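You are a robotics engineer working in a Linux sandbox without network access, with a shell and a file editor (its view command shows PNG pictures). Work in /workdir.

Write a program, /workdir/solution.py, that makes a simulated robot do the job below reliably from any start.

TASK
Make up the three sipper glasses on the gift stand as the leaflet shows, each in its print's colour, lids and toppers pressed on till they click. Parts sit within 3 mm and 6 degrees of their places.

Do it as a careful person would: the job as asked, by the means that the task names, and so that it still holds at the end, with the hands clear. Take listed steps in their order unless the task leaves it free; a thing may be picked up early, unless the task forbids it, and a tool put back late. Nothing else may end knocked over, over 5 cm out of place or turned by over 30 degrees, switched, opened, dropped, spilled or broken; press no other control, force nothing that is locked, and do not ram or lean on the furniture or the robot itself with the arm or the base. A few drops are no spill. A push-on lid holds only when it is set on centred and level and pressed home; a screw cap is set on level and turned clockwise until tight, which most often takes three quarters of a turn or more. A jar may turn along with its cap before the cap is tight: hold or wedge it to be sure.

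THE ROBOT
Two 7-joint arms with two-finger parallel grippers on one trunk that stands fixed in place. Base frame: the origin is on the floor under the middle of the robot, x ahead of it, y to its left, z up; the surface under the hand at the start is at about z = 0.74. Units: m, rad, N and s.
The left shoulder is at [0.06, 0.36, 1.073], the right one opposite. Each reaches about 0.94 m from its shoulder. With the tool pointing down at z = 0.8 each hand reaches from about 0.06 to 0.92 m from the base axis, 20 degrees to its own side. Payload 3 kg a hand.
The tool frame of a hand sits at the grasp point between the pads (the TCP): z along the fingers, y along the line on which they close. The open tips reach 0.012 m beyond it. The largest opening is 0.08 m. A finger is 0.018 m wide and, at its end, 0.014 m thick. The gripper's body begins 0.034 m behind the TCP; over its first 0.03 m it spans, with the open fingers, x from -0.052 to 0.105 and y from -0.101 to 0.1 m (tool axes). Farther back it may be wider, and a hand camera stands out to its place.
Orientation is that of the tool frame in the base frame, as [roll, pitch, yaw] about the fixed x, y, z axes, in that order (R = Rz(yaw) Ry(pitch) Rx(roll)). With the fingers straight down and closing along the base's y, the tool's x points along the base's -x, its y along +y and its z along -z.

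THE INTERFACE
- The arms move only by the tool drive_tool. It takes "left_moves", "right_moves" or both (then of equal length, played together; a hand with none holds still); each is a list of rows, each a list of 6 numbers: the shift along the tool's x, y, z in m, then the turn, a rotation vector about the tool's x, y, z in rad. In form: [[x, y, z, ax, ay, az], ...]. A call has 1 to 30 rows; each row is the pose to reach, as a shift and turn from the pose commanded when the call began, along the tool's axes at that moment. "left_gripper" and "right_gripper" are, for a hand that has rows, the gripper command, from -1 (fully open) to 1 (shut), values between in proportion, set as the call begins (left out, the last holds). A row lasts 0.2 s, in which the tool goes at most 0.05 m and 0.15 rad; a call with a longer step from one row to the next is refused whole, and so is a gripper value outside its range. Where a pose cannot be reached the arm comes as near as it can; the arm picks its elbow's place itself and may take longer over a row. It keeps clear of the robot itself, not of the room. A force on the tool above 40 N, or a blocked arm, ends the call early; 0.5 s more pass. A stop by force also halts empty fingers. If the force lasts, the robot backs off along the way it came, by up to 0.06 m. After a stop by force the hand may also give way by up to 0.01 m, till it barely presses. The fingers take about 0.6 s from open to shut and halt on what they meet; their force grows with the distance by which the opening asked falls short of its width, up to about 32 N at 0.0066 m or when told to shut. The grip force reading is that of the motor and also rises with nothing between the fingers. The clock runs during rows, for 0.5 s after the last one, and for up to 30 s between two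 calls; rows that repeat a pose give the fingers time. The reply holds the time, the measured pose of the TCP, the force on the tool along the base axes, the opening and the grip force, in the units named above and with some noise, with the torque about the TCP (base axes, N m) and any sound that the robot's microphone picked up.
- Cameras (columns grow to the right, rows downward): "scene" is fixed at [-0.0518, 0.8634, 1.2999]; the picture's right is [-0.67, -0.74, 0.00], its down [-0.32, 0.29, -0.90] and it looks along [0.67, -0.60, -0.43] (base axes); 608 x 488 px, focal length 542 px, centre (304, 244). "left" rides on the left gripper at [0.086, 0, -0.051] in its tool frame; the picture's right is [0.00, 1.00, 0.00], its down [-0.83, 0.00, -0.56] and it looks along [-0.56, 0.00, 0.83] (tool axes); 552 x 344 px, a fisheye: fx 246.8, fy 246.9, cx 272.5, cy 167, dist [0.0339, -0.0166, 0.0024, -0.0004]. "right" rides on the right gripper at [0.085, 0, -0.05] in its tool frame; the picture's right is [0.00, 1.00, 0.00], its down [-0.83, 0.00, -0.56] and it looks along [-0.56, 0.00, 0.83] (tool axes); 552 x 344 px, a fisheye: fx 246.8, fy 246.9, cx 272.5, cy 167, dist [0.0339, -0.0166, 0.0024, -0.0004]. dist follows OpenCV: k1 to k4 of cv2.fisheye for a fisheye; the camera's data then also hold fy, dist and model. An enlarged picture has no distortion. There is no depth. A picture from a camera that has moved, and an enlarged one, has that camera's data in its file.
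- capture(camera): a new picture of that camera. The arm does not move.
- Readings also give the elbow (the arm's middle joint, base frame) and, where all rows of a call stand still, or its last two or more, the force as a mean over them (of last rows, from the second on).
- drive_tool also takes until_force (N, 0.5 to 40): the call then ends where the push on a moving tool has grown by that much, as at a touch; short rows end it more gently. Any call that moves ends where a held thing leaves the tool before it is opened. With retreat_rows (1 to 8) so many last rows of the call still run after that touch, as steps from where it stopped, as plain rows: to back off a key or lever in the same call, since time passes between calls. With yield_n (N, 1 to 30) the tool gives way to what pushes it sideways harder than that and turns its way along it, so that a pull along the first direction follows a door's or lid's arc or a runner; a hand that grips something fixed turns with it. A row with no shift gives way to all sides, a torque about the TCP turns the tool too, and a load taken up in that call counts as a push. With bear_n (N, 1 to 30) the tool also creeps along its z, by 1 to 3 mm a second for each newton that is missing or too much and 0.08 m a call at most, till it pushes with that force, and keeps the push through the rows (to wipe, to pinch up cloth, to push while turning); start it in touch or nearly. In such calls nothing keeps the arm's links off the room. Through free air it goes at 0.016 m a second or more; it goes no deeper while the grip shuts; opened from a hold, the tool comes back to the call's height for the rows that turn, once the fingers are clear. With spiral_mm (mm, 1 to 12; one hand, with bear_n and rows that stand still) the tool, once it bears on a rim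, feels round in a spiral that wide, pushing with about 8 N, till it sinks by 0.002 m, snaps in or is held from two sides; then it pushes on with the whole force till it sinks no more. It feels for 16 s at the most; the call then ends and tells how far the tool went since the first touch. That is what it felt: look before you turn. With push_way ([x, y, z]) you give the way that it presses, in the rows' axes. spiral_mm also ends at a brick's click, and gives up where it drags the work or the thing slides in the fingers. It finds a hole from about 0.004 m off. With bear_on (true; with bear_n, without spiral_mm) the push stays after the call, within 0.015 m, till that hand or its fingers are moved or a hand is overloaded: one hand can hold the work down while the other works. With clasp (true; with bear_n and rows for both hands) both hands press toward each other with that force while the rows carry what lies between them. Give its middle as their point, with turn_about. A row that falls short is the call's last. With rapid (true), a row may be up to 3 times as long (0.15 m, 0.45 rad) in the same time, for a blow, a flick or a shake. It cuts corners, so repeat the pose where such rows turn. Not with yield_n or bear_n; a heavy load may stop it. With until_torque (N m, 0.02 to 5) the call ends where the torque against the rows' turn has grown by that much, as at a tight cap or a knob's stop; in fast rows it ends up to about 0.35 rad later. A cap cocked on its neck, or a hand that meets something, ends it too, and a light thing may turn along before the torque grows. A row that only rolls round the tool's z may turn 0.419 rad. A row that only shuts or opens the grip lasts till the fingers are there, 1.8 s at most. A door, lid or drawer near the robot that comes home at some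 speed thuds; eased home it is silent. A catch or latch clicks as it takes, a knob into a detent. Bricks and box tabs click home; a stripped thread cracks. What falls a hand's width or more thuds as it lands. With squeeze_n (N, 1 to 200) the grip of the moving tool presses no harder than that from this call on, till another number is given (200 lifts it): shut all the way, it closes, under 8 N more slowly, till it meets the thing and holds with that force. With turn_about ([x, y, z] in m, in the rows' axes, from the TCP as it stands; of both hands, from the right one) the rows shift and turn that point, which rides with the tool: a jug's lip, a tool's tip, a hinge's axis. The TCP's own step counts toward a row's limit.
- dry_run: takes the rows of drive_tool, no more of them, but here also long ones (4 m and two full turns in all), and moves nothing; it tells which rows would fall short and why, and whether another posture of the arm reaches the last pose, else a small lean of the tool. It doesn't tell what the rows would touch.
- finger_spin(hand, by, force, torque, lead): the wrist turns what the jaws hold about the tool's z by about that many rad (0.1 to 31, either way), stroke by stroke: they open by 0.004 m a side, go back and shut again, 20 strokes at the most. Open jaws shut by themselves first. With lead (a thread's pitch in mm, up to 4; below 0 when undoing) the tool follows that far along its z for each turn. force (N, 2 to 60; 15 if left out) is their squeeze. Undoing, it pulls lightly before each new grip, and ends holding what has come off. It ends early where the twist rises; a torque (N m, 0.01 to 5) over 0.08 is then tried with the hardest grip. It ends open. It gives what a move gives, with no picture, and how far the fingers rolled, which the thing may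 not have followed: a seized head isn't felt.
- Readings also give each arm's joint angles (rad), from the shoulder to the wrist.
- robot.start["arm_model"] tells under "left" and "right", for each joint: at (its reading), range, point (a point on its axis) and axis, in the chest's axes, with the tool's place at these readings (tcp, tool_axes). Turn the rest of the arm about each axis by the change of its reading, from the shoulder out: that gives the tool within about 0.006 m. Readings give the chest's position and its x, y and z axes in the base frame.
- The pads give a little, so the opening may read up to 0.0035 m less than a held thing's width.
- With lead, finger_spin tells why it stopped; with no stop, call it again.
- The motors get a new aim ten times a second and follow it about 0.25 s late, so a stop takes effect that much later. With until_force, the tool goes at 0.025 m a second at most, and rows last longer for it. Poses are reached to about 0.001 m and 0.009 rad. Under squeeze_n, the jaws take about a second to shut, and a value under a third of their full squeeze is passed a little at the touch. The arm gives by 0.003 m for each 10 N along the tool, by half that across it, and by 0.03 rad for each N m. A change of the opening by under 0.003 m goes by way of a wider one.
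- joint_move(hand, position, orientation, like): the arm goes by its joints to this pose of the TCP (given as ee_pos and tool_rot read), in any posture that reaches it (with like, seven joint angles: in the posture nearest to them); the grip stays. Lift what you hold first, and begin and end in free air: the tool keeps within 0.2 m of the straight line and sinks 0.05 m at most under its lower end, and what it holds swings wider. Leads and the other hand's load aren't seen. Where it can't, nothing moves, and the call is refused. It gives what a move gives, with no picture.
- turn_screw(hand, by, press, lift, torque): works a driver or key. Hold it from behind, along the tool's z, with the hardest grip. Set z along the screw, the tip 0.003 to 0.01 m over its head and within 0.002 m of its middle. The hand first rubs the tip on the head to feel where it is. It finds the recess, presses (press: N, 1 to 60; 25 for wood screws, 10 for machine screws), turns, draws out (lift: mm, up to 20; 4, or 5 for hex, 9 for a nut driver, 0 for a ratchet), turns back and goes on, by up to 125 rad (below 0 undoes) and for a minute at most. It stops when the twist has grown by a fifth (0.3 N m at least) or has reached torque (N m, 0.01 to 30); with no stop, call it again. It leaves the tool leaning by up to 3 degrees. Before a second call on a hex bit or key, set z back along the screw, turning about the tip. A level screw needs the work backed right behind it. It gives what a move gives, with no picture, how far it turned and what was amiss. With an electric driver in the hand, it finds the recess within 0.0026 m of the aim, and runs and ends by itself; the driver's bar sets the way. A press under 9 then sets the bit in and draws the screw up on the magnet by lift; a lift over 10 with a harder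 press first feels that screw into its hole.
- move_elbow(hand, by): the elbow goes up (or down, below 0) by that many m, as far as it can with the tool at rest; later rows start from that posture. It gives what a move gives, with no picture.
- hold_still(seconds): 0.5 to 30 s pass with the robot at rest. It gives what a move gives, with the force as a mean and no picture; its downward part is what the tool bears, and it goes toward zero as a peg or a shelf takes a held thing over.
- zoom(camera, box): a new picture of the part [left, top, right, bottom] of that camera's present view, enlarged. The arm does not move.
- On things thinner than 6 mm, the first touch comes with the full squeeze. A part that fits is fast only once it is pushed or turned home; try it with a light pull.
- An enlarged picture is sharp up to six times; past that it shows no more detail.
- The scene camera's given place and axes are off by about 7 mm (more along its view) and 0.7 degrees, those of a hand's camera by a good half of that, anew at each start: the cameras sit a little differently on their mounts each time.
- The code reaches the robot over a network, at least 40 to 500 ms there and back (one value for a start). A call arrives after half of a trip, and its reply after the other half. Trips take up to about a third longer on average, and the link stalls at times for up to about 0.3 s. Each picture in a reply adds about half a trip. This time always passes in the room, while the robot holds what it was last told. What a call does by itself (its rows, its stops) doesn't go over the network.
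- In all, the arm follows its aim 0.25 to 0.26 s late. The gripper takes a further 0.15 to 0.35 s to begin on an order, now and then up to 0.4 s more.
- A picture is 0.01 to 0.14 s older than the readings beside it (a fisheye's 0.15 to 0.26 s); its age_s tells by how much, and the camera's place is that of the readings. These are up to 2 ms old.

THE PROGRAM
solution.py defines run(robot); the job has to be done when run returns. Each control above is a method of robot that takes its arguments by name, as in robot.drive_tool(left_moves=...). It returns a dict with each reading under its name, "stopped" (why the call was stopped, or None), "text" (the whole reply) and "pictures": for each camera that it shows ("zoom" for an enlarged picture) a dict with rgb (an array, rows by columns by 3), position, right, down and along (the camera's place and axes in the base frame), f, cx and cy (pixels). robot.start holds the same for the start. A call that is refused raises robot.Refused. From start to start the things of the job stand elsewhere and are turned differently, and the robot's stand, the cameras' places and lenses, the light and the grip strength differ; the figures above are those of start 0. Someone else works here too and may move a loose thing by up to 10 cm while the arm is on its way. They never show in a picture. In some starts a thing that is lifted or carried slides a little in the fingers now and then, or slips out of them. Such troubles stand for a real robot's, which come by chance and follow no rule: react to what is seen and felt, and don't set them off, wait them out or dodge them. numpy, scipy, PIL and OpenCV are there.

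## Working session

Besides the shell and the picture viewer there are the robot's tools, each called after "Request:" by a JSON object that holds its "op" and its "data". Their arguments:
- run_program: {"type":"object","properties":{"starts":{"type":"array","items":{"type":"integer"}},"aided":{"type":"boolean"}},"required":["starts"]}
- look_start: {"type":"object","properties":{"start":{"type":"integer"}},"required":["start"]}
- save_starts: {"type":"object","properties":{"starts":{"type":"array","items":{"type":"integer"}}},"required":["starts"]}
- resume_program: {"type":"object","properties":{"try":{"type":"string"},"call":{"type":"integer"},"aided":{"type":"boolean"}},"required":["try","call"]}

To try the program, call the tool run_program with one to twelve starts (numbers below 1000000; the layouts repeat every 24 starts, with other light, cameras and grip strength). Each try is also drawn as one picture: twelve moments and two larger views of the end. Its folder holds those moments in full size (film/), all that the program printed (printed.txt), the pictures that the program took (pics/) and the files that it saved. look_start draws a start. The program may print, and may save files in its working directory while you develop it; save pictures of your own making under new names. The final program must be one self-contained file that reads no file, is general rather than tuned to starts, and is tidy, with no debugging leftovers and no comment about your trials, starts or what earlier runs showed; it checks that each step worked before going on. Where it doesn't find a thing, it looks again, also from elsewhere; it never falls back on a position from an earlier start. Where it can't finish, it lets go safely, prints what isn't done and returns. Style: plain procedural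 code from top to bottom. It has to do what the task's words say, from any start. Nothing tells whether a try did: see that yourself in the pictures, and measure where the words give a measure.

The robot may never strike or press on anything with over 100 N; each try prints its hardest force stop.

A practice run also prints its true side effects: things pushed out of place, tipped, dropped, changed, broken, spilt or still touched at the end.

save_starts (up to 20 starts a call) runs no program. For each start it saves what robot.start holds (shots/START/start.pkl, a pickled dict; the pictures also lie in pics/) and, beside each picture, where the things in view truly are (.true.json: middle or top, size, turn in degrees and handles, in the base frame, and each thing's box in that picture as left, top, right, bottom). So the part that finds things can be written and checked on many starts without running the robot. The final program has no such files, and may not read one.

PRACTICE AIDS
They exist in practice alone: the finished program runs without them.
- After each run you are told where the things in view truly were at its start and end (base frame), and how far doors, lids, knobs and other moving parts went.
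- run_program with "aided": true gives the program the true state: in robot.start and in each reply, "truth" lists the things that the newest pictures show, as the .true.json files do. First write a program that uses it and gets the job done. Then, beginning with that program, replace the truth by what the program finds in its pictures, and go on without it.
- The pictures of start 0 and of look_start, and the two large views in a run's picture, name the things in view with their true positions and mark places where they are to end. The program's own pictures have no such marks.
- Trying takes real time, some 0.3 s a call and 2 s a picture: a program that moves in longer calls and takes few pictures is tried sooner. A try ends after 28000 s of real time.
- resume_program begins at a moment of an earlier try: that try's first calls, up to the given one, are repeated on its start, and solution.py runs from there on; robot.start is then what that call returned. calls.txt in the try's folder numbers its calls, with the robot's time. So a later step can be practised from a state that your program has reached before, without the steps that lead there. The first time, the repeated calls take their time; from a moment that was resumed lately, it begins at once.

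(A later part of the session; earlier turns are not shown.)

```bash
cd /workdir; ls; wc -l dev/p*.py; cat dev/p1.py
```

```text
an
dev
drops
mk
old
pics
py
runs
shots
solution.py
start0
  313 dev/p1.py
  323 dev/p2.py
  291 dev/p3.py
  275 dev/p4.py
  474 dev/p5.py
 1676 total
"""Make up three sipper glasses on the gift stand, step by step as the leaflet shows."""
import functools
import itertools

import cv2
import numpy as np
from scipy import ndimage
from scipy.optimize import least_squares
from scipy.spatial import KDTree
from scipy.spatial.transform import Rotation

# ------------------------------------------------------------------ the robot

HANDS = ("left", "right")
SIDE = {"left": 1, "right": -1}
UP = np.array([0.0, 0.0, 1.0])
FINGERS_DOWN = np.diag([-1.0, 1.0, -1.0])
OPEN = 0.08
ARM_FOLDED, ARM_REACH = 0.225, 0.714   # the least and the most from shoulder to wrist
WRIST_RANGE = np.radians([-205, 110])  # of the left hand; the right one is its mirror image
HIGH = 1.08                            # at this height the hand clears all that is on the table
PARKED_JOINTS = [0, -0.6, 0, 1.7, 0, 2.0, 0]

robot = None
state = {}


def unit(v):
    return v / np.maximum(np.linalg.norm(v, axis=-1, keepdims=True), 1e-12)


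def turn(vector):
    return cv2.Rodrigues(np.asarray(vector, float))[0]


def turn_vector(R):
    return Rotation.from_matrix(R).as_rotvec()


def angle(a, b):
    return np.degrees(np.arccos(np.clip(unit(a) @ unit(b), -1, 1)))


def shortest_turn(a, b):
    """The rotation vector that takes direction a to direction b."""
    normal = np.cross(a, b)
    if np.linalg.norm(normal) < 1e-9:
        normal = np.cross(a, [0.6, 0.8, 0.01])
    return unit(normal) * np.radians(angle(a, b))


def heading(v):
    return np.arctan2(v[1], v[0])


def tool(yaw, pitch=0.0):
    """Fingers down and camera toward the robot at (0, 0); a pitch above 0 raises the camera."""
    return turn(UP * yaw) @ FINGERS_DOWN @ turn([0, np.radians(pitch), 0])


def shoulder(hand):
    return np.array([0.06, 0.36 * SIDE[hand], 1.073])


def other_hand(hand):
    return HANDS[hand == HANDS[0]]


def lean_and_yaw(hand, p, R):
    """Split a tool orientation into a lean and a yaw, the yaw on the wrist's own branch."""
    lean = shortest_turn(-UP, R[:, 2])
    yaw = heading(-(turn(lean).T @ R)[:, 0])
    middle = heading(p - shoulder(hand)) + SIDE[hand] * WRIST_RANGE.mean()
    return lean, middle + (yaw - middle + np.pi) % (2 * np.pi) - np.pi


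def wrist(hand, p, R):
    """The middle of the wrist with the tool at this pose."""
    flange = p - 0.207 * R[:, 2]
    toward = shoulder(hand) - flange
    return flange + 0.088 * unit(toward - (toward @ R[:, 2]) * R[:, 2])


def stretch(hand, p, R):
    return np.linalg.norm(wrist(hand, p, R) - shoulder(hand))


def forearm_axes(hand, p, R):
    """Along the forearm toward the raised elbow, across it and up from it, as columns."""
    toward = shoulder(hand) - wrist(hand, p, R)
    length = np.linalg.norm(toward)
    bend = 0.21 + np.arccos(min((length ** 2 + 0.393 ** 2 - 0.327 ** 2) / (2 * length * 0.393), 1))
    return turn(UP * heading(toward)) @ turn([0, -np.arcsin(toward[2] / length) - bend, 0])


def wrist_turn(hand, p, R):
    return SIDE[hand] * (lean_and_yaw(hand, p, R)[1] - heading(p - shoulder(hand)))


def wrist_twist(hand, p, R):
    """How far (rad) the forearm has to roll; with a nearly straight wrist the elbow swings out instead."""
    _, sideways, outward = R[:, 2] @ forearm_axes(hand, p, R)
    return np.arctan2(abs(sideways), max(-outward, 0) + 0.15)


def reaches(hand, p, R):
    return ARM_FOLDED < stretch(hand, p, R) < ARM_REACH and WRIST_RANGE[0] < wrist_turn(hand, p, R) < WRIST_RANGE[1]


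def within_reach(hand, p, R):
    """The pose, drawn in toward the shoulder or pushed out from it as far as the arm needs."""
    outward = unit((p - shoulder(hand)) * [1, 1, 0])
    while stretch(hand, p, R) > ARM_REACH and (p - shoulder(hand)) @ outward > 0:
        p = p - 0.002 * outward
    while stretch(hand, p, R) < ARM_FOLDED:
        p = p + 0.002 * outward
    return p, R


def measured(hand):
    reply = state["reply"]
    return (np.array(reply[hand + "_ee_pos"]),
            Rotation.from_euler("xyz", reply[hand + "_tool_rot"]).as_matrix())


def finger_gap(hand):
    return state["reply"][hand + "_finger_gap"]


def raised(pose, by):
    return pose[0] + by * UP, pose[1]


def backed(pose, by):
    """The pose, raised along the steepest line that runs between the fingers."""
    closing = pose[1][:, 1]
    return pose[0] + by * (UP - closing[2] * closing) / (1 - closing[2] ** 2), pose[1]


def is_near(pose, other, distance, degrees):
    return (np.linalg.norm(pose[0] - other[0]) < distance
            and np.trace(pose[1].T @ other[1]) > 1 + 2 * np.cos(np.radians(degrees)))


def poses_through(hand, waypoints, step=0.04, swing=0.14):
    """Poses along straight lines from the first waypoint on, at most a step (m) and a swing (rad) apart."""
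    poses = []
    for start, end in zip(waypoints, waypoints[1:]):
        (lean0, yaw0), (lean1, yaw1) = lean_and_yaw(hand, *start), lean_and_yaw(hand, *end)
        n = np.ceil(max(np.linalg.norm(end[0] - start[0]) / step,
                        (np.linalg.norm(lean1 - lean0) + abs(yaw1 - yaw0)) / swing) - 1e-3)
        poses += [(start[0] + s / n * (end[0] - start[0]),
                   turn(lean0 + s / n * (lean1 - lean0)) @ tool(yaw0 + s / n * (yaw1 - yaw0)))
                  for s in np.arange(1, n + 1)]
    return poses or waypoints[-1:]


def rows_for(hand, poses):
    p0, R0 = measured(hand)
    return {hand + "_moves": [np.r_[R0.T @ (p - p0), turn_vector(R0.T @ R)].tolist() for p, R in poses]}


def drive(hand, poses, gap=None, **options):
    """Play the poses as rows. True if they ran to their end."""
    if gap is not None:
        options[hand + "_gripper"] = float(np.clip(1 - 2 * gap / OPEN, -1, 1))
    while poses:
        R0 = measured(hand)[1]
        count = next((i for i, (_, R) in enumerate(poses[:30]) if np.trace(R0.T @ R) < -0.8), 30)
        batch, poses = poses[:count], poses[count:]
        reply = state["reply"] = robot.drive_tool(**rows_for(hand, batch), **options)
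        state["heard"] += str(reply.get("heard", ""))
        if reply["stopped"] or not is_near(measured(hand), batch[-1], 0.06 if poses else 0.015, 6):
            return False
        if poses:
            poses[:1] = poses_through(hand, [measured(hand), poses[0]])
    return True


def move(hand, waypoints, gap=None):
    """Go through the waypoints in free air and ease into the last one."""
    poses = [measured(hand)] + poses_through(hand, [measured(hand)] + waypoints)
    (before, _), (p, R) = poses[-2:]
    return drive(hand, poses[1:-1] + [(p + s * (before - p), R) for s in (0.25, 0.06, 0)], gap)


def line_up(hand, point, target):
    """Bring a point of the tool frame over the target while sinking by 3 mm; the joints' steps average out."""
    for share in (1, 1 / 2, 1 / 3):
        p, R = measured(hand)
        drive(hand, [(p + (target - p - R @ point) * [share, share, 0] - 0.001 * UP, R)] * 2)


def lower(hand, depth, force, way=raised):
    """Go down in a straight line, gently. True if the tool touched something on the way."""
    start = measured(hand)
    return not drive(hand, poses_through(hand, [start, way(start, -depth)], max(0.0015, depth / 27)), until_force=force)


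def set_fingers(hand, gap):
    drive(hand, [measured(hand)] * 3, gap)


def raise_elbow(hand):
    """Bring the elbow back up if it has drifted sideways. True if it is then clear of the furniture."""
    sideways = unit(np.cross(UP, wrist(hand, *measured(hand)) - shoulder(hand)))
    if abs((state["reply"][hand + "_elbow"] - shoulder(hand)) @ sideways) > 0.06:
        state["reply"] = robot.move_elbow(hand=hand, by=0.3)
    return state["reply"][hand + "_elbow"][1] > -0.44


def rise(hand, gap=None):
    p, R = measured(hand)
    move(hand, [within_reach(hand, np.r_[p[:2], z], R) for z in (min(p[2] + 0.1, HIGH), HIGH)], gap)


def park(*hands):
    """Draw the hands back and high up, out of each other's way, with the arms in a plain posture."""
    for hand in hands:
        p, R = np.array([0.33, 0.36 * SIDE[hand], 1.42]), tool(0)
        if not is_near(measured(hand), (p, R), 0.02, 10):
            rise(hand)
            try:
                state["reply"] = robot.joint_move(hand=hand, position=p.tolist(), like=PARKED_JOINTS,
                                                  orientation=Rotation.from_matrix(R).as_euler("xyz").tolist())
            except robot.Refused:
                move(hand, [(p, R)])


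def can_take(hand, pose):
    """Whether the arm can come down to the pose; unless that is plain, the robot is asked."""
    if (angle(pose[1][:, 2], -UP) < 21 and 0.4 < stretch(hand, *pose) < 0.7 and -2.3 < wrist_turn(hand, *pose) < 1.3
            and SIDE[hand] * pose[0][1] > -0.1):
        return True
    poses = poses_through(hand, [measured(hand), within_reach(hand, *raised(pose, 0.1)), pose], 0.2, 0.6)
    return f"{hand} hand would fall short" not in robot.dry_run(**rows_for(hand, poses[:30]))


# ------------------------------------------------------------------ the hand cameras

def begin(machine):
    global robot
    robot = machine
    state.clear()
    state.update(reply=robot.start, heard="", mount={}, lens={}, mount_error={}, white={})
    for hand in HANDS:
        p, R = measured(hand)
        lens = state["lens"][hand] = robot.start["pictures"][hand]
        state["mount"][hand] = (R.T @ (lens["position"] - p), R.T @ camera_axes(lens))
        state["mount_error"][hand] = np.zeros(6)
        state["white"][hand] = table_white(lens["rgb"])


def table_white(rgb):
    """The camera's colour cast, from the bright and nearly grey pixels of the table."""
    pixels = rgb.reshape(-1, 3).astype(np.float32) + 1
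    grey = pixels[pixels.min(1) > 0.72 * pixels.max(1)]
    white = np.median(grey[grey.sum(1) > np.percentile(grey.sum(1), 60)], axis=0)
    return (white / white.max()).astype(np.float32)


def camera_axes(picture):
    u, _, vt = np.linalg.svd(np.array([picture["right"], picture["down"], picture["along"]]).T)
    return u @ vt


def fisheye_pixels(hand, pose, points):
    """Where the points would show in the hand's fisheye with the tool at this pose."""
    lens, (offset, axes) = state["lens"][hand], state["mount"][hand]
    q = ((np.atleast_2d(points) - pose[0]) @ pose[1] - offset) @ axes
    off_axis = np.arctan2(np.hypot(q[:, 0], q[:, 1]), q[:, 2])
    bent = off_axis * np.polyval(np.r_[lens["dist"][::-1], 1], off_axis ** 2)
    return [lens["cx"], lens["cy"]] + lens["f"] * bent[:, None] * unit(q[:, :2])


def zoom(hand, box):
    """An enlarged picture, with the tool's pose and opening at the time."""
    picture = robot.zoom(camera=hand, box=[int(round(x)) for x in box])["pictures"]["zoom"]
    return dict(picture, hand=hand, pose=measured(hand), gap=finger_gap(hand),
                axes=camera_axes(picture))


def zoom_on(hand, points, margin):
    """An enlarged picture of the points and the margin (m) around them."""
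    grown = np.atleast_2d(points)[:, None] + margin * np.vstack([np.eye(3), -np.eye(3)])
    pixels = fisheye_pixels(hand, measured(hand), grown.reshape(-1, 3))
    low, high = pixels.min(0), pixels.max(0)
    size = np.array(state["lens"][hand]["rgb"].shape[1::-1])
    half = np.clip((high - low).max() / 2, 46, 150)
    middle = np.clip((low + high) / 2, half, size - half)
    return zoom(hand, np.r_[middle - half, middle + half])


def camera(picture):
    """The true place and axes of the camera, as far as its mount has been measured."""
    error = state["mount_error"][picture["hand"]]
    return picture["position"] + picture["axes"] @ error[:3], picture["axes"] @ turn(error[3:])


def project(picture, points):
    place, axes = camera(picture)
    q = (points - place) @ axes
    return picture["f"] * q[..., :2] / np.maximum(q[..., 2:], 1e-3) + [picture["cx"], picture["cy"]]


def rays(picture, pixels):
    flat = (np.asarray(pixels, float) - [picture["cx"], picture["cy"]]) / picture["f"]
    return unit(np.concatenate([flat, np.ones_like(flat[..., :1])], -1)) @ camera(picture)[1].T


def at_height(picture, pixels, z):
    place, way = camera(picture)[0], rays(picture, pixels)
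    return place + way * (z - place[2]) / np.minimum(way[..., 2:], -1e-3)
```

```bash
cd /workdir; cat dev/p4.py
```

```text
# ------------------------------------------------------------------ planning the moves

# For each kind: the height on its axis where it is gripped, the band that the pads may touch, its width.
GRIPS = {"boot": (0.011, (-0.010, 0.0105), 0.0574), "glass": (0.029, (-0.036, 0.043), 0.0498),
         "lid": (0.0075, (-0.002, 0.0089), 0.053), "straw": (0.056, (-0.066, 0.065), 0.0081),
         "topper": (0.005, (0.0017, 0.0084), 0.026)}
# What each kind is set on, in the leaflet's order, and how deep a part goes into or over each of these.
SEATS = {"boot": "stand", "glass": "boot", "lid": "glass", "straw": "lid", "topper": "straw"}
DEPTHS = {"stand": 0.0066, "boot": 0.019, "glass": 0.007, "lid": 0.0904, "straw": 0.010, "holder": 0.030}
# The tilts (degrees) at which each kind may be let go on the table, each with the tilt that it settles to.
RELEASES = {"boot": {0: 0, 20: 0, 40: 0, 90: 90, 105: 90, 180: 180}, "glass": {0: 0, 90: 90, 180: 180},
            "lid": {0: 0, 20: 0, 40: 0, 90: 90, 100: 90, 180: 180}, "straw": {90: 90},
            "topper": {0: 0, 20: 0, 72: 72, 92: 72, 110: 72, 180: 180}}
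PITCHES = sorted(range(-170, 181, 10), key=abs)
STAND = ("stand", None)
ORDER = list(itertools.product(SEATS, COLOURS))
FOREARM = np.array([[[0, 0.3], [-0.06, 0.06], [0, 0]]])  # the flat core of the forearm, from the wrist on
SPARE = 0.011  # how much wider than a part the fingers open
MARGINAL = 100  # the cost of a pose that will do if need be, but that no plan may count on


def others(*keys):
    return [part for key, part in state["things"].items() if key not in keys]


def obstacles(*keys):
    """Points on all that is known to stand on the table, these things left out."""
    return np.vstack([state["leaflet"]] + [surface(part) for part in others(*keys)])


def seated(key, below, support):
    """The part as it is to sit on that support."""
    kind, colour = key
    mouth = support["p"] + support["R"] @ [POCKETS[colour] * (kind == "boot"), 0, SHAPES[below[0]][:, 5].max()]
    middle = mouth + UP * (half_height(kind) - DEPTHS[below[0]])
    along = turn(UP * heading(state["things"][STAND]["R"][:, 0]))
    return dict(thing(kind, colour, middle, along), on=below, mouth=mouth, yaw_step=60 if kind == "topper" else 15)


def home(key):
    """The part as it is to sit in the finished set."""
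    below = STAND if key[0] == "boot" else (SEATS[key[0]], key[1])
    return seated(key, below, state["things"][below] if below in state["done"] | {STAND} else home(below))


def carried(pose, held):
    """A part that is given in the tool frame, in the base frame."""
    return dict(held, p=pose[0] + pose[1] @ held["p"], R=pose[1] @ held["R"])


def in_hand(pose, part):
    return dict(part, p=(part["p"] - pose[0]) @ pose[1], R=pose[1].T @ part["R"])


def box_distances(pose, boxes, points):
    q = np.float32((points - pose[0]) @ pose[1])
    q = q[((q > boxes[..., 0].min(0) - 0.09) & (q < boxes[..., 1].max(0) + 0.09)).all(1)][:, None]
    outside = np.maximum(np.maximum(np.float32(boxes[..., 0]) - q, q - np.float32(boxes[..., 1])), 0)
    return np.sqrt((outside * outside).sum(-1).min(0, initial=1))


def room(hand, pose, gap, points):
    """How far the fingers, and the rest of the hand and the forearm, stay from the points and the furniture."""
    distances = box_distances(pose, hand_boxes(gap), points)
    joint = wrist(hand, *pose)
    forearm = box_distances((joint, forearm_axes(hand, *pose)), FOREARM, points)[0] - 0.052
    corners = hand_corners(pose, gap)[6:].reshape(-1, 3)
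    _, far, right, left = state["table"]
    return distances[:6].min(), min(distances[6:].min(), forearm, (corners[:, 2] - ground(corners)).min(),
                                    far + 0.02 - corners[:, 0].max(), corners[:, 1].min() - right + 0.025,
                                    joint[1] - right - 0.04, left + 0.12 - corners[:, 1].max())


def pose_cost(hand, pose, gap, points):
    """How awkward and tight a pose is; infinite where it is out of reach or hits something."""
    p, R = pose
    if R[2, 2] > -0.33 or not reaches(hand, p, R):
        return np.inf
    fingers, body = room(hand, pose, gap, points)
    if fingers < 0.0005 or body < 0.002:
        return np.inf
    return (3 * max(0, 1 - fingers / 0.008) + 3 * max(0, 1 - body / 0.025) + (angle(R[:, 2], -UP) / 50) ** 2
            + 0.15 * (wrist_turn(hand, p, R) + 0.3) ** 2 + 20 * max(0, abs(stretch(hand, p, R) - 0.475) - 0.195)
            + 4 * max(0, wrist_twist(hand, p, R) - 0.5) + 4 * max(0, -SIDE[hand] * p[1])
            + 3 * sum(is_near(pose, tried, 0.02, 20) for tried in state["failed"])
            + MARGINAL * (R[2, 2] > -0.45 or fingers < 0.0015 or body < 0.006))


def cheapest(hand, options, bound):
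    """Of (cost, pose) pairs under the bound, the cheapest one that the arm can take."""
    ranked = sorted((option for option in options if option[0] < bound), key=lambda option: option[0])
    return next((option for option in ranked[:6] if can_take(hand, option[1])), (np.inf, None))


def grip_places(hand, part, R):
    """Places for the tool on the part's axis, and a little short of it if the arm is stretched."""
    height = GRIPS[part["kind"]][0]
    long_side_down = part["kind"] in ("glass", "straw") and abs(part["R"][2, 2]) < 0.7
    for share in (1, 0.5, 0, -0.5, -1) if long_side_down else (1,):
        p = part["p"] + share * height * part["R"][:, 2]
        inward = R @ unit((shoulder(hand) - p) @ R * [1, 0, 1])
        for short in {np.clip(1.2 * (stretch(hand, p, R) - ARM_REACH + spare), 0, 0.02) for spare in (0.001, 0.008)}:
            yield 3 * (share < 1) + abs(share) * (share < 1), p + short * inward


def grip_poses(hand, part, pitch):
    """Tool poses that hold the part at this pitch to its axis, with the fingertips just clear of the ground."""
    _, band, width = GRIPS[part["kind"]]
    axis, petals = part["R"][:, 2], part["kind"] == "topper"
    frame = part["R"] if petals else turn(shortest_turn(UP, axis)) @ turn(UP * heading(axis))
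    touched = part["p"] + np.linspace(*band, 40)[:, None] * axis
    foot = part["p"][2] - drop(part["kind"], part["R"])
    for yaw in range(0, 360, 30 if petals else 10):
        R = frame @ tool(np.radians(yaw), pitch)
        if R[2, 2] > -0.55 or abs(R[2, 1]) > 0.42:
            continue
        for cost, p in grip_places(hand, part, R):
            corners = hand_corners((p, R), width + SPARE)[:6]
            floor = foot + (foot < (TABLE + MAT) / 2) * (ground(corners) - TABLE)
            pose = raised((p, R), max(0, (floor + 0.0015 - corners[..., 2]).max()))
            x, _, z = ((touched - pose[0]) @ R).T
            purchase = np.minimum(0.009 - abs(x), 0.009 - abs(z - 0.003)).max()
            if purchase > 0.0018 - 0.09 * width:
                yield cost + 500 * max(0, 0.005 - purchase) + 2 * abs(R[2, 1]) + 1.5 * (petals and yaw % 60 > 0), pose


def put_poses(held, goal):
    """Tool poses that bring the held part to the goal's place and tilt, at each yaw that the goal allows."""
    way = shortest_turn(UP, FINGERS_DOWN @ held["R"][:, 2])
    base = turn(unit(way) * np.radians(tilt(goal)) - way) @ FINGERS_DOWN
    pointer = 2 if 45 < tilt(goal) < 135 else 0
    first = heading(goal["R"][:, pointer]) - heading(base @ held["R"][:, pointer])
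    for yaw in range(0, 360, goal["yaw_step"]):
        R = turn(UP * (first + np.radians(yaw))) @ base
        yield goal["p"] - R @ held["p"], R


def best_put(hand, held, goal, points, bound=np.inf):
    gap = GRIPS[held["kind"]][2] + SPARE
    floor = goal["p"][2] - drop(goal["kind"], goal["R"]) - 0.005
    return cheapest(hand, [(pose_cost(hand, pose, gap, points) + MARGINAL * (stretch(hand, *pose) > 0.708), pose)
                           for pose in put_poses(held, goal)
                           if pose[1][2, 2] < -0.33 and hand_corners(pose, gap)[:6, :, 2].min() > floor], bound)


def lying(key, spot, lean, yaw=0.0):
    """The part on the ground at this spot, leaning by so many degrees toward the yaw."""
    R = turn(UP * yaw) @ turn([0, np.radians(lean), 0])
    return dict(thing(*key, np.r_[spot[:2], ground(spot) + drop(key[0], R)], R), yaw_step=15)


def free_spots(key, points):
    """Level spots of the table with room around them, for either hand and for both."""
    spots = CELLS[::5, ::5][on_table(CELLS[::5, ::5], 0.06)]
    spots = spots[np.ptp(ground(spots[:, None] + 0.05 * circle(16)), axis=1) == 0]
    tall = np.vstack([points[points[:, 2] > MAT + 0.03]] + [surface(home(("lid", name))) for name in COLOURS])
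    size = max(radius(key[0]), half_height(key[0]))
    free, wide = (KDTree(cloud[:, :2]).query(spots[:, :2])[0] - size for cloud in (points, tall))
    target = home(key)["p"]
    merit = np.minimum(free, 0.05) + np.minimum(wide, 0.13) - 0.05 * np.linalg.norm(spots - target, axis=1)
    chosen = []
    for hands in (HANDS, HANDS[:1], HANDS[1:]) * 2:
        handy = [abs(np.linalg.norm((spots - shoulder(hand))[:, :2], axis=1) - 0.56) < 0.16 for hand in hands]
        good = np.all([free > 0.012] + [np.linalg.norm(spots - spot, axis=1) > 0.08 for spot in chosen] + handy, 0)
        if good.any() and any(np.linalg.norm(target - shoulder(hand)) < 0.88 for hand in hands):
            chosen.append(spots[good][merit[good].argmax()])
    return chosen


def rests(key, points):
    """Free places where the part can be set down for a better grip, each with what the detour costs."""
    places = []
    for name, holder in state["things"].items():
        if key[0] == "straw" and name[0] == "holder":
            users = [other for other, part in state["things"].items()
                     if other != name and np.linalg.norm((part["p"] - holder["p"])[:2]) < 0.018]
            if users in ([], [key]):
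                places.append((5 + MARGINAL * len(users), seated(key, name, holder)))
    for rank, spot in enumerate(free_spots(key, points)):
        for lean, settled in RELEASES[key[0]].items():
            no_gain = settled > max(45, tilt(state["things"][key]) - 45)
            places.append((5 + rank / 4 + settled / 15 + abs(lean - settled) / 10 + MARGINAL * no_gain,
                           dict(lying(key, spot, lean), settled=settled)))
    return places


def aiming_cost(part, pitch):
    """What it costs to line a part up with its seat when it is held at this pitch."""
    if part["kind"] == "glass" and tilt(part) > 45:
        return 0
    return (pitch / 13) ** 2 + MARGINAL * (part["kind"] == "straw" and pitch > 35)


def moves(part, goals, hands, points):
    """Ever better ways to take the part to one of the goals: a hand, a grip and a pose to put it down."""
    gap, bound = GRIPS[part["kind"]][2] + SPARE, MARGINAL
    for pitch, hand in itertools.product(PITCHES, hands):
        detours = [detour + aiming_cost(part, pitch) * ("on" in goal) for detour, goal in goals]
        cost, pose = cheapest(hand, [(cost + pose_cost(hand, pose, gap, points), pose)
                                     for cost, pose in grip_poses(hand, part, pitch)], bound - min(detours, default=0))
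        for detour, (_, goal) in zip(detours, goals):
            if cost + detour < bound:
                put_cost, put = best_put(hand, in_hand(pose, part), goal, points, bound - cost - detour)
                if put:
                    bound = cost + detour + put_cost
                    yield dict(key=(part["kind"], part["colour"]), hand=hand, pose=pose, goal=goal, put=put)


def can_move(key, hands):
    points = obstacles(key)
    goals = [(0, rest) for _, rest in rests(key, points)] + [(0, home(key))]
    return any(moves(state["things"][key], goals, hands, points))


def plan(key, early, hands):
    """The best move that gets the part on; failing that, one to a spot from where there is such a move."""
    part, points = state["things"][key], obstacles(key)
    places = rests(key, points)
    onward = [(0, home(key))] * (not early) + [place for place in places if place[0] < MARGINAL]
    jobs = list(moves(part, onward, hands, points))
    if not jobs and can_move(key, hands):
        alike = [rest for _, rest in places if "on" not in rest and abs(tilt(rest) - rest["settled"]) < 1
                 and abs(tilt(rest) - tilt(part)) < 45]
        for rest, yaw in itertools.product(alike, np.radians([0, 45, -45, 90, -90, 180] if tilt(part) < 135 else [0])):
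            rest = dict(rest, R=turn(UP * yaw) @ rest["R"], yaw_step=360 if tilt(part) < 135 else 15)
            if any(moves(rest, onward, HANDS, points)) and (jobs := list(moves(part, [(0, rest)], hands, points))):
                break
    return jobs[-1] if jobs else None


def boxed_in(key):
    """Whether the part would be out of reach once those before it stand in their places."""
    now = state["things"]
    state["things"] = {**now, **{earlier: home(earlier) for earlier in ORDER[:ORDER.index(key)]}}
    free = can_move(key, HANDS)
    state["things"] = now
    return not free


def is_free(hand, pose, gap, points, held=None, margin=0.015):
    """Whether the hand and what it holds keep this margin at the pose."""
    if held:
        skin = surface(held)
        if box_distances(pose, np.array([[skin.min(0), skin.max(0)]]).transpose(0, 2, 1), points)[0] < margin:
            return False
        if (pose[0] + skin @ pose[1].T)[:, 2].min() < MAT + margin:
            return False
    return pose[0][2] > MAT + 0.015 + margin and min(room(hand, pose, gap, points)) > margin


def lifted(hand, pose, gap, points, held=None, margin=0.015):
    """The pose, raised until it is free."""
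    while pose[0][2] < 1.1 and not is_free(hand, pose, gap, points, held, margin):
        pose = raised(pose, 0.004)
    return pose


def travel(hand, goal, gap=None, held=None):
    """Go to the goal over all that is in the way; a held part stays low, so that it can't fall far. True on arrival."""
    start = measured(hand)
    points = obstacles(held and (held["kind"], held["colour"]))
    inner, height = state["table"][2] + 0.11, min(start[0][2], HIGH)
    least = (min if held else max)(height, goal[0][2])
    corners = [(np.r_[p[0], max(p[1], limit), least], R)
               for (p, R), limit in ((start, -1), (start, inner), (goal, inner), (goal, -1))]
    way, heights = corners[:1] + poses_through(hand, corners, 0.03), []
    for pose in way:
        pose = within_reach(hand, *raised(pose, max(0, height - least)))
        heights.append(lifted(hand, pose, max(gap or 0, finger_gap(hand)), points, held)[0][2])
        height = heights[-1] - 0.03
    apart = abs(np.arange(len(way))[:, None] - np.arange(len(way)))
    heights = (heights - 0.03 * np.maximum(apart - 1, 0)).max(1)
    way = [within_reach(hand, *raised(pose, height - least)) for pose, height in zip(way, heights)]
    return (move(hand, way, gap) and raise_elbow(hand)
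            and (is_near(measured(hand), goal, 0.002, 1) or move(hand, [goal])))
```

```bash
cd /workdir; cat dev/p5.py
```

```text
# ------------------------------------------------------------------ looking around

SURVEY = {"left": (0.12, 0.36, 0.58), "right": (-0.05, -0.27)}
# Yaw and pitch (degrees), height of the tool and the target's place in the picture (degrees right, down).
MOUNT_VIEWS = [(-80, 0, 0.93, 0, 5), (-40, 0, 0.93, 28, -25), (-20, -15, 0.95, 0, 0), (0, 20, 1.08, 0, 0),
               (0, 28, 0.93, 0, 5), (40, 0, 0.93, -28, -25), (40, 0, 1.08, 25, -15), (80, 0, 0.93, 0, 5)]


def survey(shift):
    """Wide pictures of the whole table from above."""
    pictures = []
    for hand in HANDS:
        park(other_hand(hand))
        rise(hand, gap=0)
        for x, pitch, ys in ((0.68 - shift, 3, SURVEY[hand]), (0.5 - shift, 15, SURVEY[hand][::-1])):
            for y in ys:
                move(hand, [(np.array([x, y - SIDE[hand] * shift, HIGH]), tool(0, pitch))])
                raise_elbow(hand)
                pictures.append(develop(zoom(hand, [142, 0, 402, 260])))
    return pictures


def leanings(hand, p, R):
    """The orientation, leaning ever farther so as to reach out to a far point or back to a near one."""
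    outward = (p - shoulder(hand)) * [1, 1, 0]
    across = np.cross(unit(outward), UP) * np.sign(np.linalg.norm(outward) - 0.5)
    return [turn(across * lean) @ R for lean in np.radians(range(0, 50, 8))]


def go_to_view(hand, poses, gap, margin):
    """Take the first of the poses that the arm can get to, raised as far as it needs room. True if there is one."""
    points = obstacles()
    for pose in poses:
        pose = lifted(hand, pose, gap, points, margin=margin)
        if (reaches(hand, *pose) and is_free(hand, pose, gap, points) and can_take(hand, pose)
                and travel(hand, pose, gap)):
            return True
    return False


def measure_mount(hand, target):
    """Find how the camera sits on the hand, from views of one lid or boot. True if they agree."""
    park(other_hand(hand))
    offset, axes = state["mount"][hand]
    sightings = []
    for yaw, pitch, height, right, down in MOUNT_VIEWS:
        poses = []
        for R in leanings(hand, target["p"], tool(heading(target["p"] - shoulder(hand)) + np.radians(yaw), pitch)):
            way = R @ axes @ np.r_[np.tan(np.radians([right, down])), 1]
            poses.append((target["p"] + way * (height + (R @ offset)[2] - target["p"][2]) / way[2] - R @ offset, R))
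        if go_to_view(hand, poses, 0, 0.03):
            picture = develop(zoom_on(hand, target["p"], 0.055))
            part = best_match([picture], [target], grid(0.026, 0.0015), [6, 6, 6, 5, 5, 5])
            part = fit([picture], part, [20, 20, 20, 5, 5, 5])
            if part["score"] > 0.5:
                place, view = camera(picture)
                sightings.append((picture, (part["p"] - place) @ view))

    def misfit(x):
        state["mount_error"][hand] = x[:6]
        rows = [x[:3] / 0.006, x[3:6] / 0.01, (x[8:] - target["p"][2]) / 0.01]
        for picture, q in sightings:
            place, view = camera(picture)
            miss = (x[6:] - place) @ view - q
            along = miss @ unit(q)
            rows += [(miss - along * unit(q)) / 0.0002, [along / 0.003]]
        return np.concatenate(rows)

    result = least_squares(misfit, np.r_[np.zeros(6), target["p"]], loss="soft_l1", x_scale=1e-3)
    agreed = len(sightings) >= 7 and np.percentile(abs(misfit(result.x)), 90) < 3
    state["mount_error"][hand] = result.x[:6] * agreed
    return agreed


def measure_mounts():
    """Measure the cameras' mounts that are still unknown, on the handiest targets first. True if one was."""
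    targets = [part for part in others() if part["kind"] in ("lid", "boot") and part["score"] > FOUND]
    unknown = [hand for hand in HANDS if not state["mount_error"][hand].any()]
    return any([any(measure_mount(hand, target) for target in sorted(targets, key=lambda part: (
        np.linalg.norm(part["p"][:2] - [0.52, 0.2 * SIDE[hand]]) + tilt(part) / 200))[:4]) for hand in unknown])


def near_views(hand, part, R, distance, side):
    """Tool poses over the part and to either side of it, the side toward the table's middle first."""
    middle = part["p"] + UP * GRIPS[part["kind"]][0] * abs(part["R"][2, 2])
    side = np.copysign(side, R[1, 1] * (middle[1] - 0.1))
    return [(middle + UP * distance / 2 - leaning @ [0, sign * side, distance / 2], leaning)
            for leaning in leanings(hand, middle, R) for sign in (1, -1)]


def end_views(hand, glass, way):
    """Tool poses from which the camera looks at one end of a lying glass."""
    eye = glass["p"] + 0.14 * way * unit(glass["R"][:, 2] * [1, 1, 0]) + 0.125 * UP
    turns = [R for yaw in np.radians(range(0, 360, 20)) for R in leanings(hand, eye, tool(yaw))]
    poses = [(eye - R @ state["mount"][hand][0], R) for R in turns]
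    poses = [pose for pose in poses if (abs(fisheye_pixels(hand, pose, glass["p"]) - [276, 150]) < [170, 75]).all()]
    return sorted(poses, key=lambda pose: angle(pose[1][:, 2], -UP) / 15 + abs(wrist_turn(hand, *pose) + 0.5))


def look_at(hand, part, poses):
    """A picture of the part from the first of the poses that the arm can get to."""
    go_to_view(hand, poses, max(GRIPS[part["kind"]][2] + SPARE, 0.04), 0.015)
    return develop(zoom_on(hand, surface(part)[::9], 0.022))


def track(pictures, part, guesses, shifts, doubt, known, frame=np.eye(3)):
    """The part near where it is expected, or from the wider guesses if that fits clearly better."""
    near = best_match(pictures, [part], grid(0.002, 0.001), doubt, known, frame)
    far = best_match(pictures, guesses, shifts, doubt, known, frame)
    return far if far["score"] > 1.15 * near["score"] else near


def either_way_up(pictures, part, known, steps=(0,)):
    """The best match near the part's pose or that pose turned over, its rim swung by so many steps each way."""
    kind, known = part["kind"], around(part, known)
    rolls = np.radians(range(0, 60, 10) if kind == "topper" else [0])
    swings = np.multiply(steps, 0.0025 / max(radius(kind), half_height(kind)))
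    turns = [turn([a, b, 0]) @ turn(UP * roll) for a in swings for b in swings for roll in rolls]
    matches = [best_match(pictures, [dict(guess, R=guess["R"] @ R) for R in turns],
                          cube(0.006, 0.0015), [3, 3, 3, 5, 5, 5], known) for guess in (part, flipped(part))]
    # A glass's base passes for its mouth far more easily than its mouth for its base.
    best = max(matches, key=lambda match: match["score"] * (1 - 0.06 * match["R"][2, 2] * (kind == "glass")))
    if kind == "straw" and straw_paint(pictures, best, BAND, known) > straw_paint(pictures, best, -BAND, known):
        return flipped(best)
    return best


def examine(hand, part, R, known):
    """Look at a part from two sides. Gives it as measured (or None) and the pictures."""
    park(other_hand(hand))
    kind, doubt = part["kind"], [3, 3, 3, 5, 5, 5]
    if kind == "glass" and abs(part["R"][2, 2]) < 0.7:
        views = [end_views(hand, part, way) for way in (1, -1)]
    else:
        views = [near_views(hand, part, R, distance, side) for distance, side in ((0.11, 0.07), (0.07, 0))]
    pictures = [look_at(hand, part, poses) for poses in views]
    best = either_way_up(pictures, part, known)
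    if best["score"] < SURE[kind]:
        nearby = [other for other in find(pictures, kind, part["colour"], known)
                  if kind != "glass" or np.linalg.norm(other["p"] - part["p"]) < 0.02]
        best = min([best] + [either_way_up(pictures, other, known, range(-2, 3)) for other in [best] + nearby[:1]],
                   key=by_score)
    best = dict(fit(pictures, best, doubt, around(best, known)), score=best["score"])
    still = fit(pictures[-1:], best, [0.5] * 6, around(best, known))["score"] > FOUND
    return (best if best["score"] > FOUND and still else None), pictures


def note(key, part):
    """Keep a part's pose in mind; a straw that stands on the table does so in a holder."""
    state["things"][key] = part
    foot = part["p"] - UP * half_height("straw")
    if key[0] == "straw" and abs(part["R"][2, 2]) > 0.99 and foot[2] < MAT + 0.006:
        state["things"]["holder", key[1]] = thing("holder", None, foot + UP * half_height("holder"))


def follow_stand(pictures):
    """If the stand has been moved, find it again and move what is on it along."""
    things = state["things"]
    stand, load = things[STAND], [things[key] for key in state["done"]]
    guesses = [dict(stand, R=turn(UP * yaw) @ stand["R"]) for yaw in np.radians(range(-30, 31, 2))]
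    now = track(views_of(pictures, stand), stand, guesses, grid(0.11, 0.002), [3, 3, 0.1, 0.01, 0.01, 2], load)
    if not is_near((now["p"], now["R"]), (stand["p"], stand["R"]), 0.005, 2):
        for key in state["done"] | {STAND}:
            things[key] = carried((now["p"], now["R"]), in_hand((stand["p"], stand["R"]), things[key]))


def find_painted(pictures):
    """Find the furniture, the stand and the coloured parts that are not on it yet."""
    things, done = state["things"], state["done"]
    state["leaflet"] = np.zeros((0, 3))
    state["table"] = find_table(pictures)
    state["leaflet"] = find_leaflet(pictures)
    loose = [key for key in itertools.product(("lid", "boot", "straw", "topper"), COLOURS) if key not in done]
    for key in loose + [STAND] * (not done):
        things.pop(key, None)
    if done:
        follow_stand(pictures)
    elif stand := find_stand(pictures):
        things[STAND] = stand
    for key in loose:
        known = [part for part in others() if part["kind"] != "glass" or "on" in part]
        if part := find_best(pictures, *key, known):
            note(key, part)


def identify_glasses(pictures, colours, propped):
    """Find the glasses of these colours and tell them apart by the colours of their prints."""
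    things = state["things"]
    hints = [hint for hint in find(pictures, "glass", None, others(), propped) if hint["score"] > 0.8 * FOUND]
    glasses, evidence = [], []
    things.update({("hint", i): hint for i, hint in enumerate(hints)})
    for hint in hints:
        if len(glasses) == len(colours) or any(np.linalg.norm(hint["p"] - glass["p"]) < 0.045 for glass in glasses):
            continue
        hand = min(HANDS, key=lambda hand: np.linalg.norm(hint["p"] - shoulder(hand)))
        known = [part for key, part in things.items() if key[0] != "hint"] + glasses
        glass, views = examine(hand, hint, tool(heading(hint["p"] - shoulder(hand))), known)
        marks = glass and sum(print_marks(view, glass) for view in views)
        if glass and (glass["score"] > 0.52 or marks.max() > 150):
            glasses.append(glass)
            evidence.append(marks)
    for key in [key for key in things if key[0] == "hint"]:
        del things[key]
    if len(glasses) == len(colours):
        order = max(itertools.permutations(colours), key=lambda order: sum(
            np.log(marks[COLOURS.index(colour)] + 30) for marks, colour in zip(evidence, order)))
        things.update({("glass", colour): dict(glass, colour=colour) for glass, colour in zip(glasses, order)})


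def find_glasses(pictures):
    """Check that the known loose glasses are where they were, and look for the others."""
    things = state["things"]
    for key in [key for key in things if key[0] == "glass" and key not in state["done"]]:
        seen = best_match(views_of(pictures, things[key]), [things[key]], cube(0.003, 0.0015), [2] * 6)
        if seen["score"] < 0.7 * things[key]["score"]:
            del things[key]
    for propped in (False, True):
        if missing := [colour for colour in COLOURS if ("glass", colour) not in things]:
            identify_glasses(pictures, missing, propped)


def all_found():
    return all(key in state["things"] for key in ORDER + [STAND])


def look_around():
    """Survey the table and take stock, from other places again if something is missing. True if nothing is."""
    for shift in (0, 0.06, 0.12, 0.03):
        pictures = survey(shift)
        find_painted(pictures)
        if measure_mounts():
            find_painted(pictures)
        state["mats"] = find_mats(pictures, others())
        find_glasses(pictures)
        if all_found():
            return True
    return False


# ------------------------------------------------------------------ handling a part

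CLICKING = ("lid", "topper")
# None is a look from beside the seat; a number is a push that many mm off along the camera's line of sight.
TRIES = (None, 0, 0, 1, -1, None, 0, 2, -2, None, 0, 3, -3, 1.5, -1.5)


def holds(job):
    return abs(finger_gap(job["hand"]) - GRIPS[job["key"][0]][2] + 0.001) < 0.0035


def let_go(job):
    """Open the fingers and rise straight off the part."""
    set_fingers(job["hand"], GRIPS[job["key"][0]][2] + SPARE)
    move(job["hand"], [backed(measured(job["hand"]), 0.035)])


def approach(key, early):
    """Choose a hand for the part, measure the part with that hand's camera and plan the job. None if that fails."""
    hands = list(HANDS)
    while hands:
        park(*HANDS)
        job = plan(key, early, hands)
        part = job and examine(job["hand"], state["things"][key], job["pose"][1], others(key))[0]
        if part is None:
            del state["things"][key]
            return None
        note(key, part)
        hands.remove(job["hand"])
        job = plan(key, early, [job["hand"]])
        if job:
            return job
    return None


def grip(job):
    """Come down on the part and shut the fingers. True if they hold it; the job then tells how."""
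    hand, pose, part = job["hand"], job["pose"], state["things"][job["key"]]
    gap = GRIPS[part["kind"]][2] + SPARE
    above = backed(pose, surface(part)[:, 2].max() - hand_corners(pose, gap)[:6, :, 2].min() + 0.008)
    if not (travel(hand, above, gap) and move(hand, [above])):
        return False
    if lower(hand, measured(hand)[0][2] - pose[0][2], 3, backed):
        move(hand, [backed(measured(hand), 0.001)])
    if measured(hand)[0][2] < pose[0][2] + 0.004:
        set_fingers(hand, 0)
    held = job["held"] = in_hand(measured(hand), part)
    held["p"][1] = 0
    held["R"] = turn(shortest_turn(held["R"][:, 2], held["R"][:, 2] * [1, 0, 1])) @ held["R"]
    return holds(job)


def look_at_held(job, also=()):
    part = carried(measured(job["hand"]), job["held"])
    return develop(zoom_on(job["hand"], np.vstack([surface(part)[::9], *also]), 0.008))


def check_grip(job, picture):
    """Measure how the part sits in the fingers now."""
    held, pose = job["held"], picture["pose"]
    part = carried(pose, held)
    rolls = np.radians([0, -20, 20] if held["kind"] == "topper" else [0])
    swings = np.radians(np.arange(-24, 25, 2 if held["kind"] in ("straw", "glass") else 6))
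    guesses = [carried((pose[0], pose[1] @ turn([0, swing, 0])), dict(held, R=held["R"] @ turn(UP * roll)))
               for swing in swings for roll in rolls]
    shifts = grid(0.008, 0.001)[:, [0, 2, 1]] * [held["kind"] != "straw", 1, 1]
    doubt = [0.4 if held["kind"] == "straw" else 1.5, 0.7, 2, 1.5, 3, 6]
    alike = [other for other in others(job["key"]) if other["colour"] == held["colour"] and other["kind"] != "glass"]
    part = track([picture], part, guesses, shifts @ pose[1].T, doubt, around(part, alike), pose[1])
    if part["score"] > HINT:
        job["held"] = in_hand(pose, part)


def set_down(job):
    """Stand or lay the held part on a free spot of the table. True if it got there."""
    hand, key = job["hand"], job["key"]
    for height in (0.03, 0.016):
        pose = best_put(hand, job["held"], job["goal"], obstacles(key))[1]
        if not (pose and travel(hand, raised(pose, height), held=job["held"]) and holds(job)):
            return False
        check_grip(job, look_at_held(job))
    lower(hand, 0.021, 2.5)
    part = carried(measured(hand), job["held"])
    state["things"][key] = lying(key, part["p"], job["goal"]["settled"], heading(part["R"][:, 2]))
    return holds(job)


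def find_support(job, pictures):
    """Measure the support in pictures that also show the held part, and set the goal on it. True if it shows."""
    key, below = job["key"], job["goal"]["on"]
    pictures = [blanked(picture, cover(picture, surface(carried(picture["pose"], job["held"])), 0.001))
                for picture in pictures]
    support = state["things"][below]
    doubt = [3, 3, 2, 0.2, 0.2, 1] if below == STAND else [3, 3, 2, 1, 1, 0.1]
    support = track(pictures, support, [support], cube(0.008, 0.001), doubt, around(support, others(below, key)))
    if support["score"] > 0.8 * FOUND:
        state["things"][below] = support
        job["goal"] = seated(key, below, support)
    return support["score"] > 0.8 * FOUND


def push_in(job, nudge):
    """Lower the held part into its seat, and press a lid or topper till it clicks. True if it got there."""
    hand, held, goal = job["hand"], job["held"], job["goal"]

    def short():
        return carried(measured(hand), held)["p"][2] - goal["p"][2]

    state["heard"] = ""
    line_up(hand, held["p"] - half_height(held["kind"]) * held["R"][:, 2],
            goal["mouth"] + nudge * np.cross(measured(hand)[1][:, 1], UP))
    touched = lower(hand, short() + 0.006, 3)
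    if held["kind"] not in CLICKING:
        return touched and abs(short()) < 0.0035
    if "snap" not in state["heard"] and short() < DEPTHS[goal["on"][0]] - 0.002:
        lower(hand, short() + 0.008, 15)
    return "snap" in state["heard"]


def hover(job, beside):
    """Hold the part just over its seat, or beside that, and take a picture of both. None if that fails."""
    hand, held, points = job["hand"], job["held"], obstacles(job["key"])
    pose = best_put(hand, held, job["goal"], points)[1]
    if pose is None:
        return None
    p, R = raised(pose, DEPTHS[job["goal"]["on"][0]] + 0.006)
    now = measured(hand)
    if np.linalg.norm((p - now[0])[:2]) < 0.02:
        move(hand, [raised(now, max(0, p[2] - now[0][2]))])
    if beside:
        views = [lifted(hand, (p + R @ [-0.03, side, 0], R), finger_gap(hand), points, held) for side in (0.04, -0.04)]
        p, R = within_reach(hand, *min(views, key=lambda view: view[0][2] + stretch(hand, *view) / 10))
    arrived = move(hand, [(p, R)]) if is_near(measured(hand), (p, R), 0.02, 9) else travel(hand, (p, R), held=held)
    return look_at_held(job, [job["goal"]["mouth"] + 0.03 * circle(8)]) if arrived and holds(job) else None


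def insert(job):
    """Line the held part up over its support by eye and push it in. True if it went all the way."""
    pictures = []
    for nudge in TRIES:
        picture = hover(job, beside=nudge is None)
        if picture is None:
            return False
        pictures = [picture] if nudge is None else [pictures[0], picture]
        # A straw's tip does not show well against the lid of its own colour.
        if nudge is None or job["key"][0] != "straw":
            check_grip(job, picture)
        if not find_support(job, pictures):
            return False
        if nudge is not None and tilt(carried(measured(job["hand"]), job["held"])) < 2 and push_in(job, nudge / 1000):
            state["things"][job["key"]] = job["goal"]
            return holds(job)
    return False


def deliver(job):
    return insert(job) if "on" in job["goal"] else set_down(job)


def put_aside(job):
    """Set a part that did not get to its place, and is still held, down on a free spot or where it was."""
    part = state["things"][job["key"]]
    places = [rest for _, rest in sorted(rests(job["key"], obstacles(job["key"])), key=lambda rest: rest[0])]
    for job["goal"] in places + [dict(thing(*job["key"], part["p"], part["R"]), yaw_step=15, settled=tilt(part))]:
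        if not holds(job) or deliver(job):
            return
    lower(job["hand"], measured(job["hand"])[0][2] - TABLE, 2.5)


def sits_right(job):
    """Look whether the part that was just let go sits on its place. One that has clicked on is not pulled off."""
    hand, key, goal = job["hand"], job["key"], job["goal"]
    distance, degrees = (0.015, 30) if key[0] in CLICKING else (0.004, 5)

    def at_home(part):
        return part["score"] > FOUND and np.linalg.norm(part["p"] - goal["p"]) < distance and tilt(part) < degrees

    move(hand, [raised(measured(hand), 0.02)])
    picture = develop(zoom_on(hand, surface(goal)[::9], 0.015))
    seen = track([picture], goal, [goal], grid(0.008, 0.001), [2, 2, 1, 3, 3, 3], around(goal, others(key)))
    if not at_home(seen):
        seen = examine(hand, goal, measured(hand)[1], others(key))[0]
    state["things"][key] = seen or goal
    return at_home(seen) if seen else key[0] in CLICKING


def bring(key, early=False):
    """Take one part to its place, or if it is early for that, to a free spot. True when it is there."""
    state["failed"] = []
    for _ in range(3 if early else 8):
        job = state["job"] = approach(key, early)
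        if job:
            gripped = grip(job)
            arrived = gripped and deliver(job)
            if gripped and not arrived:
                put_aside(job)
            let_go(job)
            if arrived and (early or job["goal"].get("on") == home(key)["on"] and sits_right(job)):
                return True
            if arrived:
                continue
            state["failed"].append(job["put"] if gripped else job["pose"])
        if not look_around():
            return False
    return False


def make_up_glasses():
    """The leaflet's steps in their order; a part that a step would box in is moved out of the way before it."""
    for number, key in enumerate(ORDER):
        if key[1] == COLOURS[0]:
            for later in ORDER[number + 1:]:
                park(*HANDS)
                if boxed_in(later) and not bring(later, early=True) and not all_found():
                    return
        if not bring(key):
            return
        state["done"].add(key)


def run(machine):
    begin(machine)
    state.update(things={}, done=set(), failed=[], job=None, mats=np.zeros(CELLS.shape[:2]))
    try:
        if look_around():
            make_up_glasses()
    except robot.Refused as refusal:
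        print(f"The robot refused a call: {refusal}")
        if state["job"] and "held" in state["job"]:
            put_aside(state["job"])
            let_go(state["job"])
    park(*HANDS)
    for kind, colour in ORDER:
        if (kind, colour) not in state["done"]:
            print(f"Not done: the {colour} {kind} is not in its place.")
```

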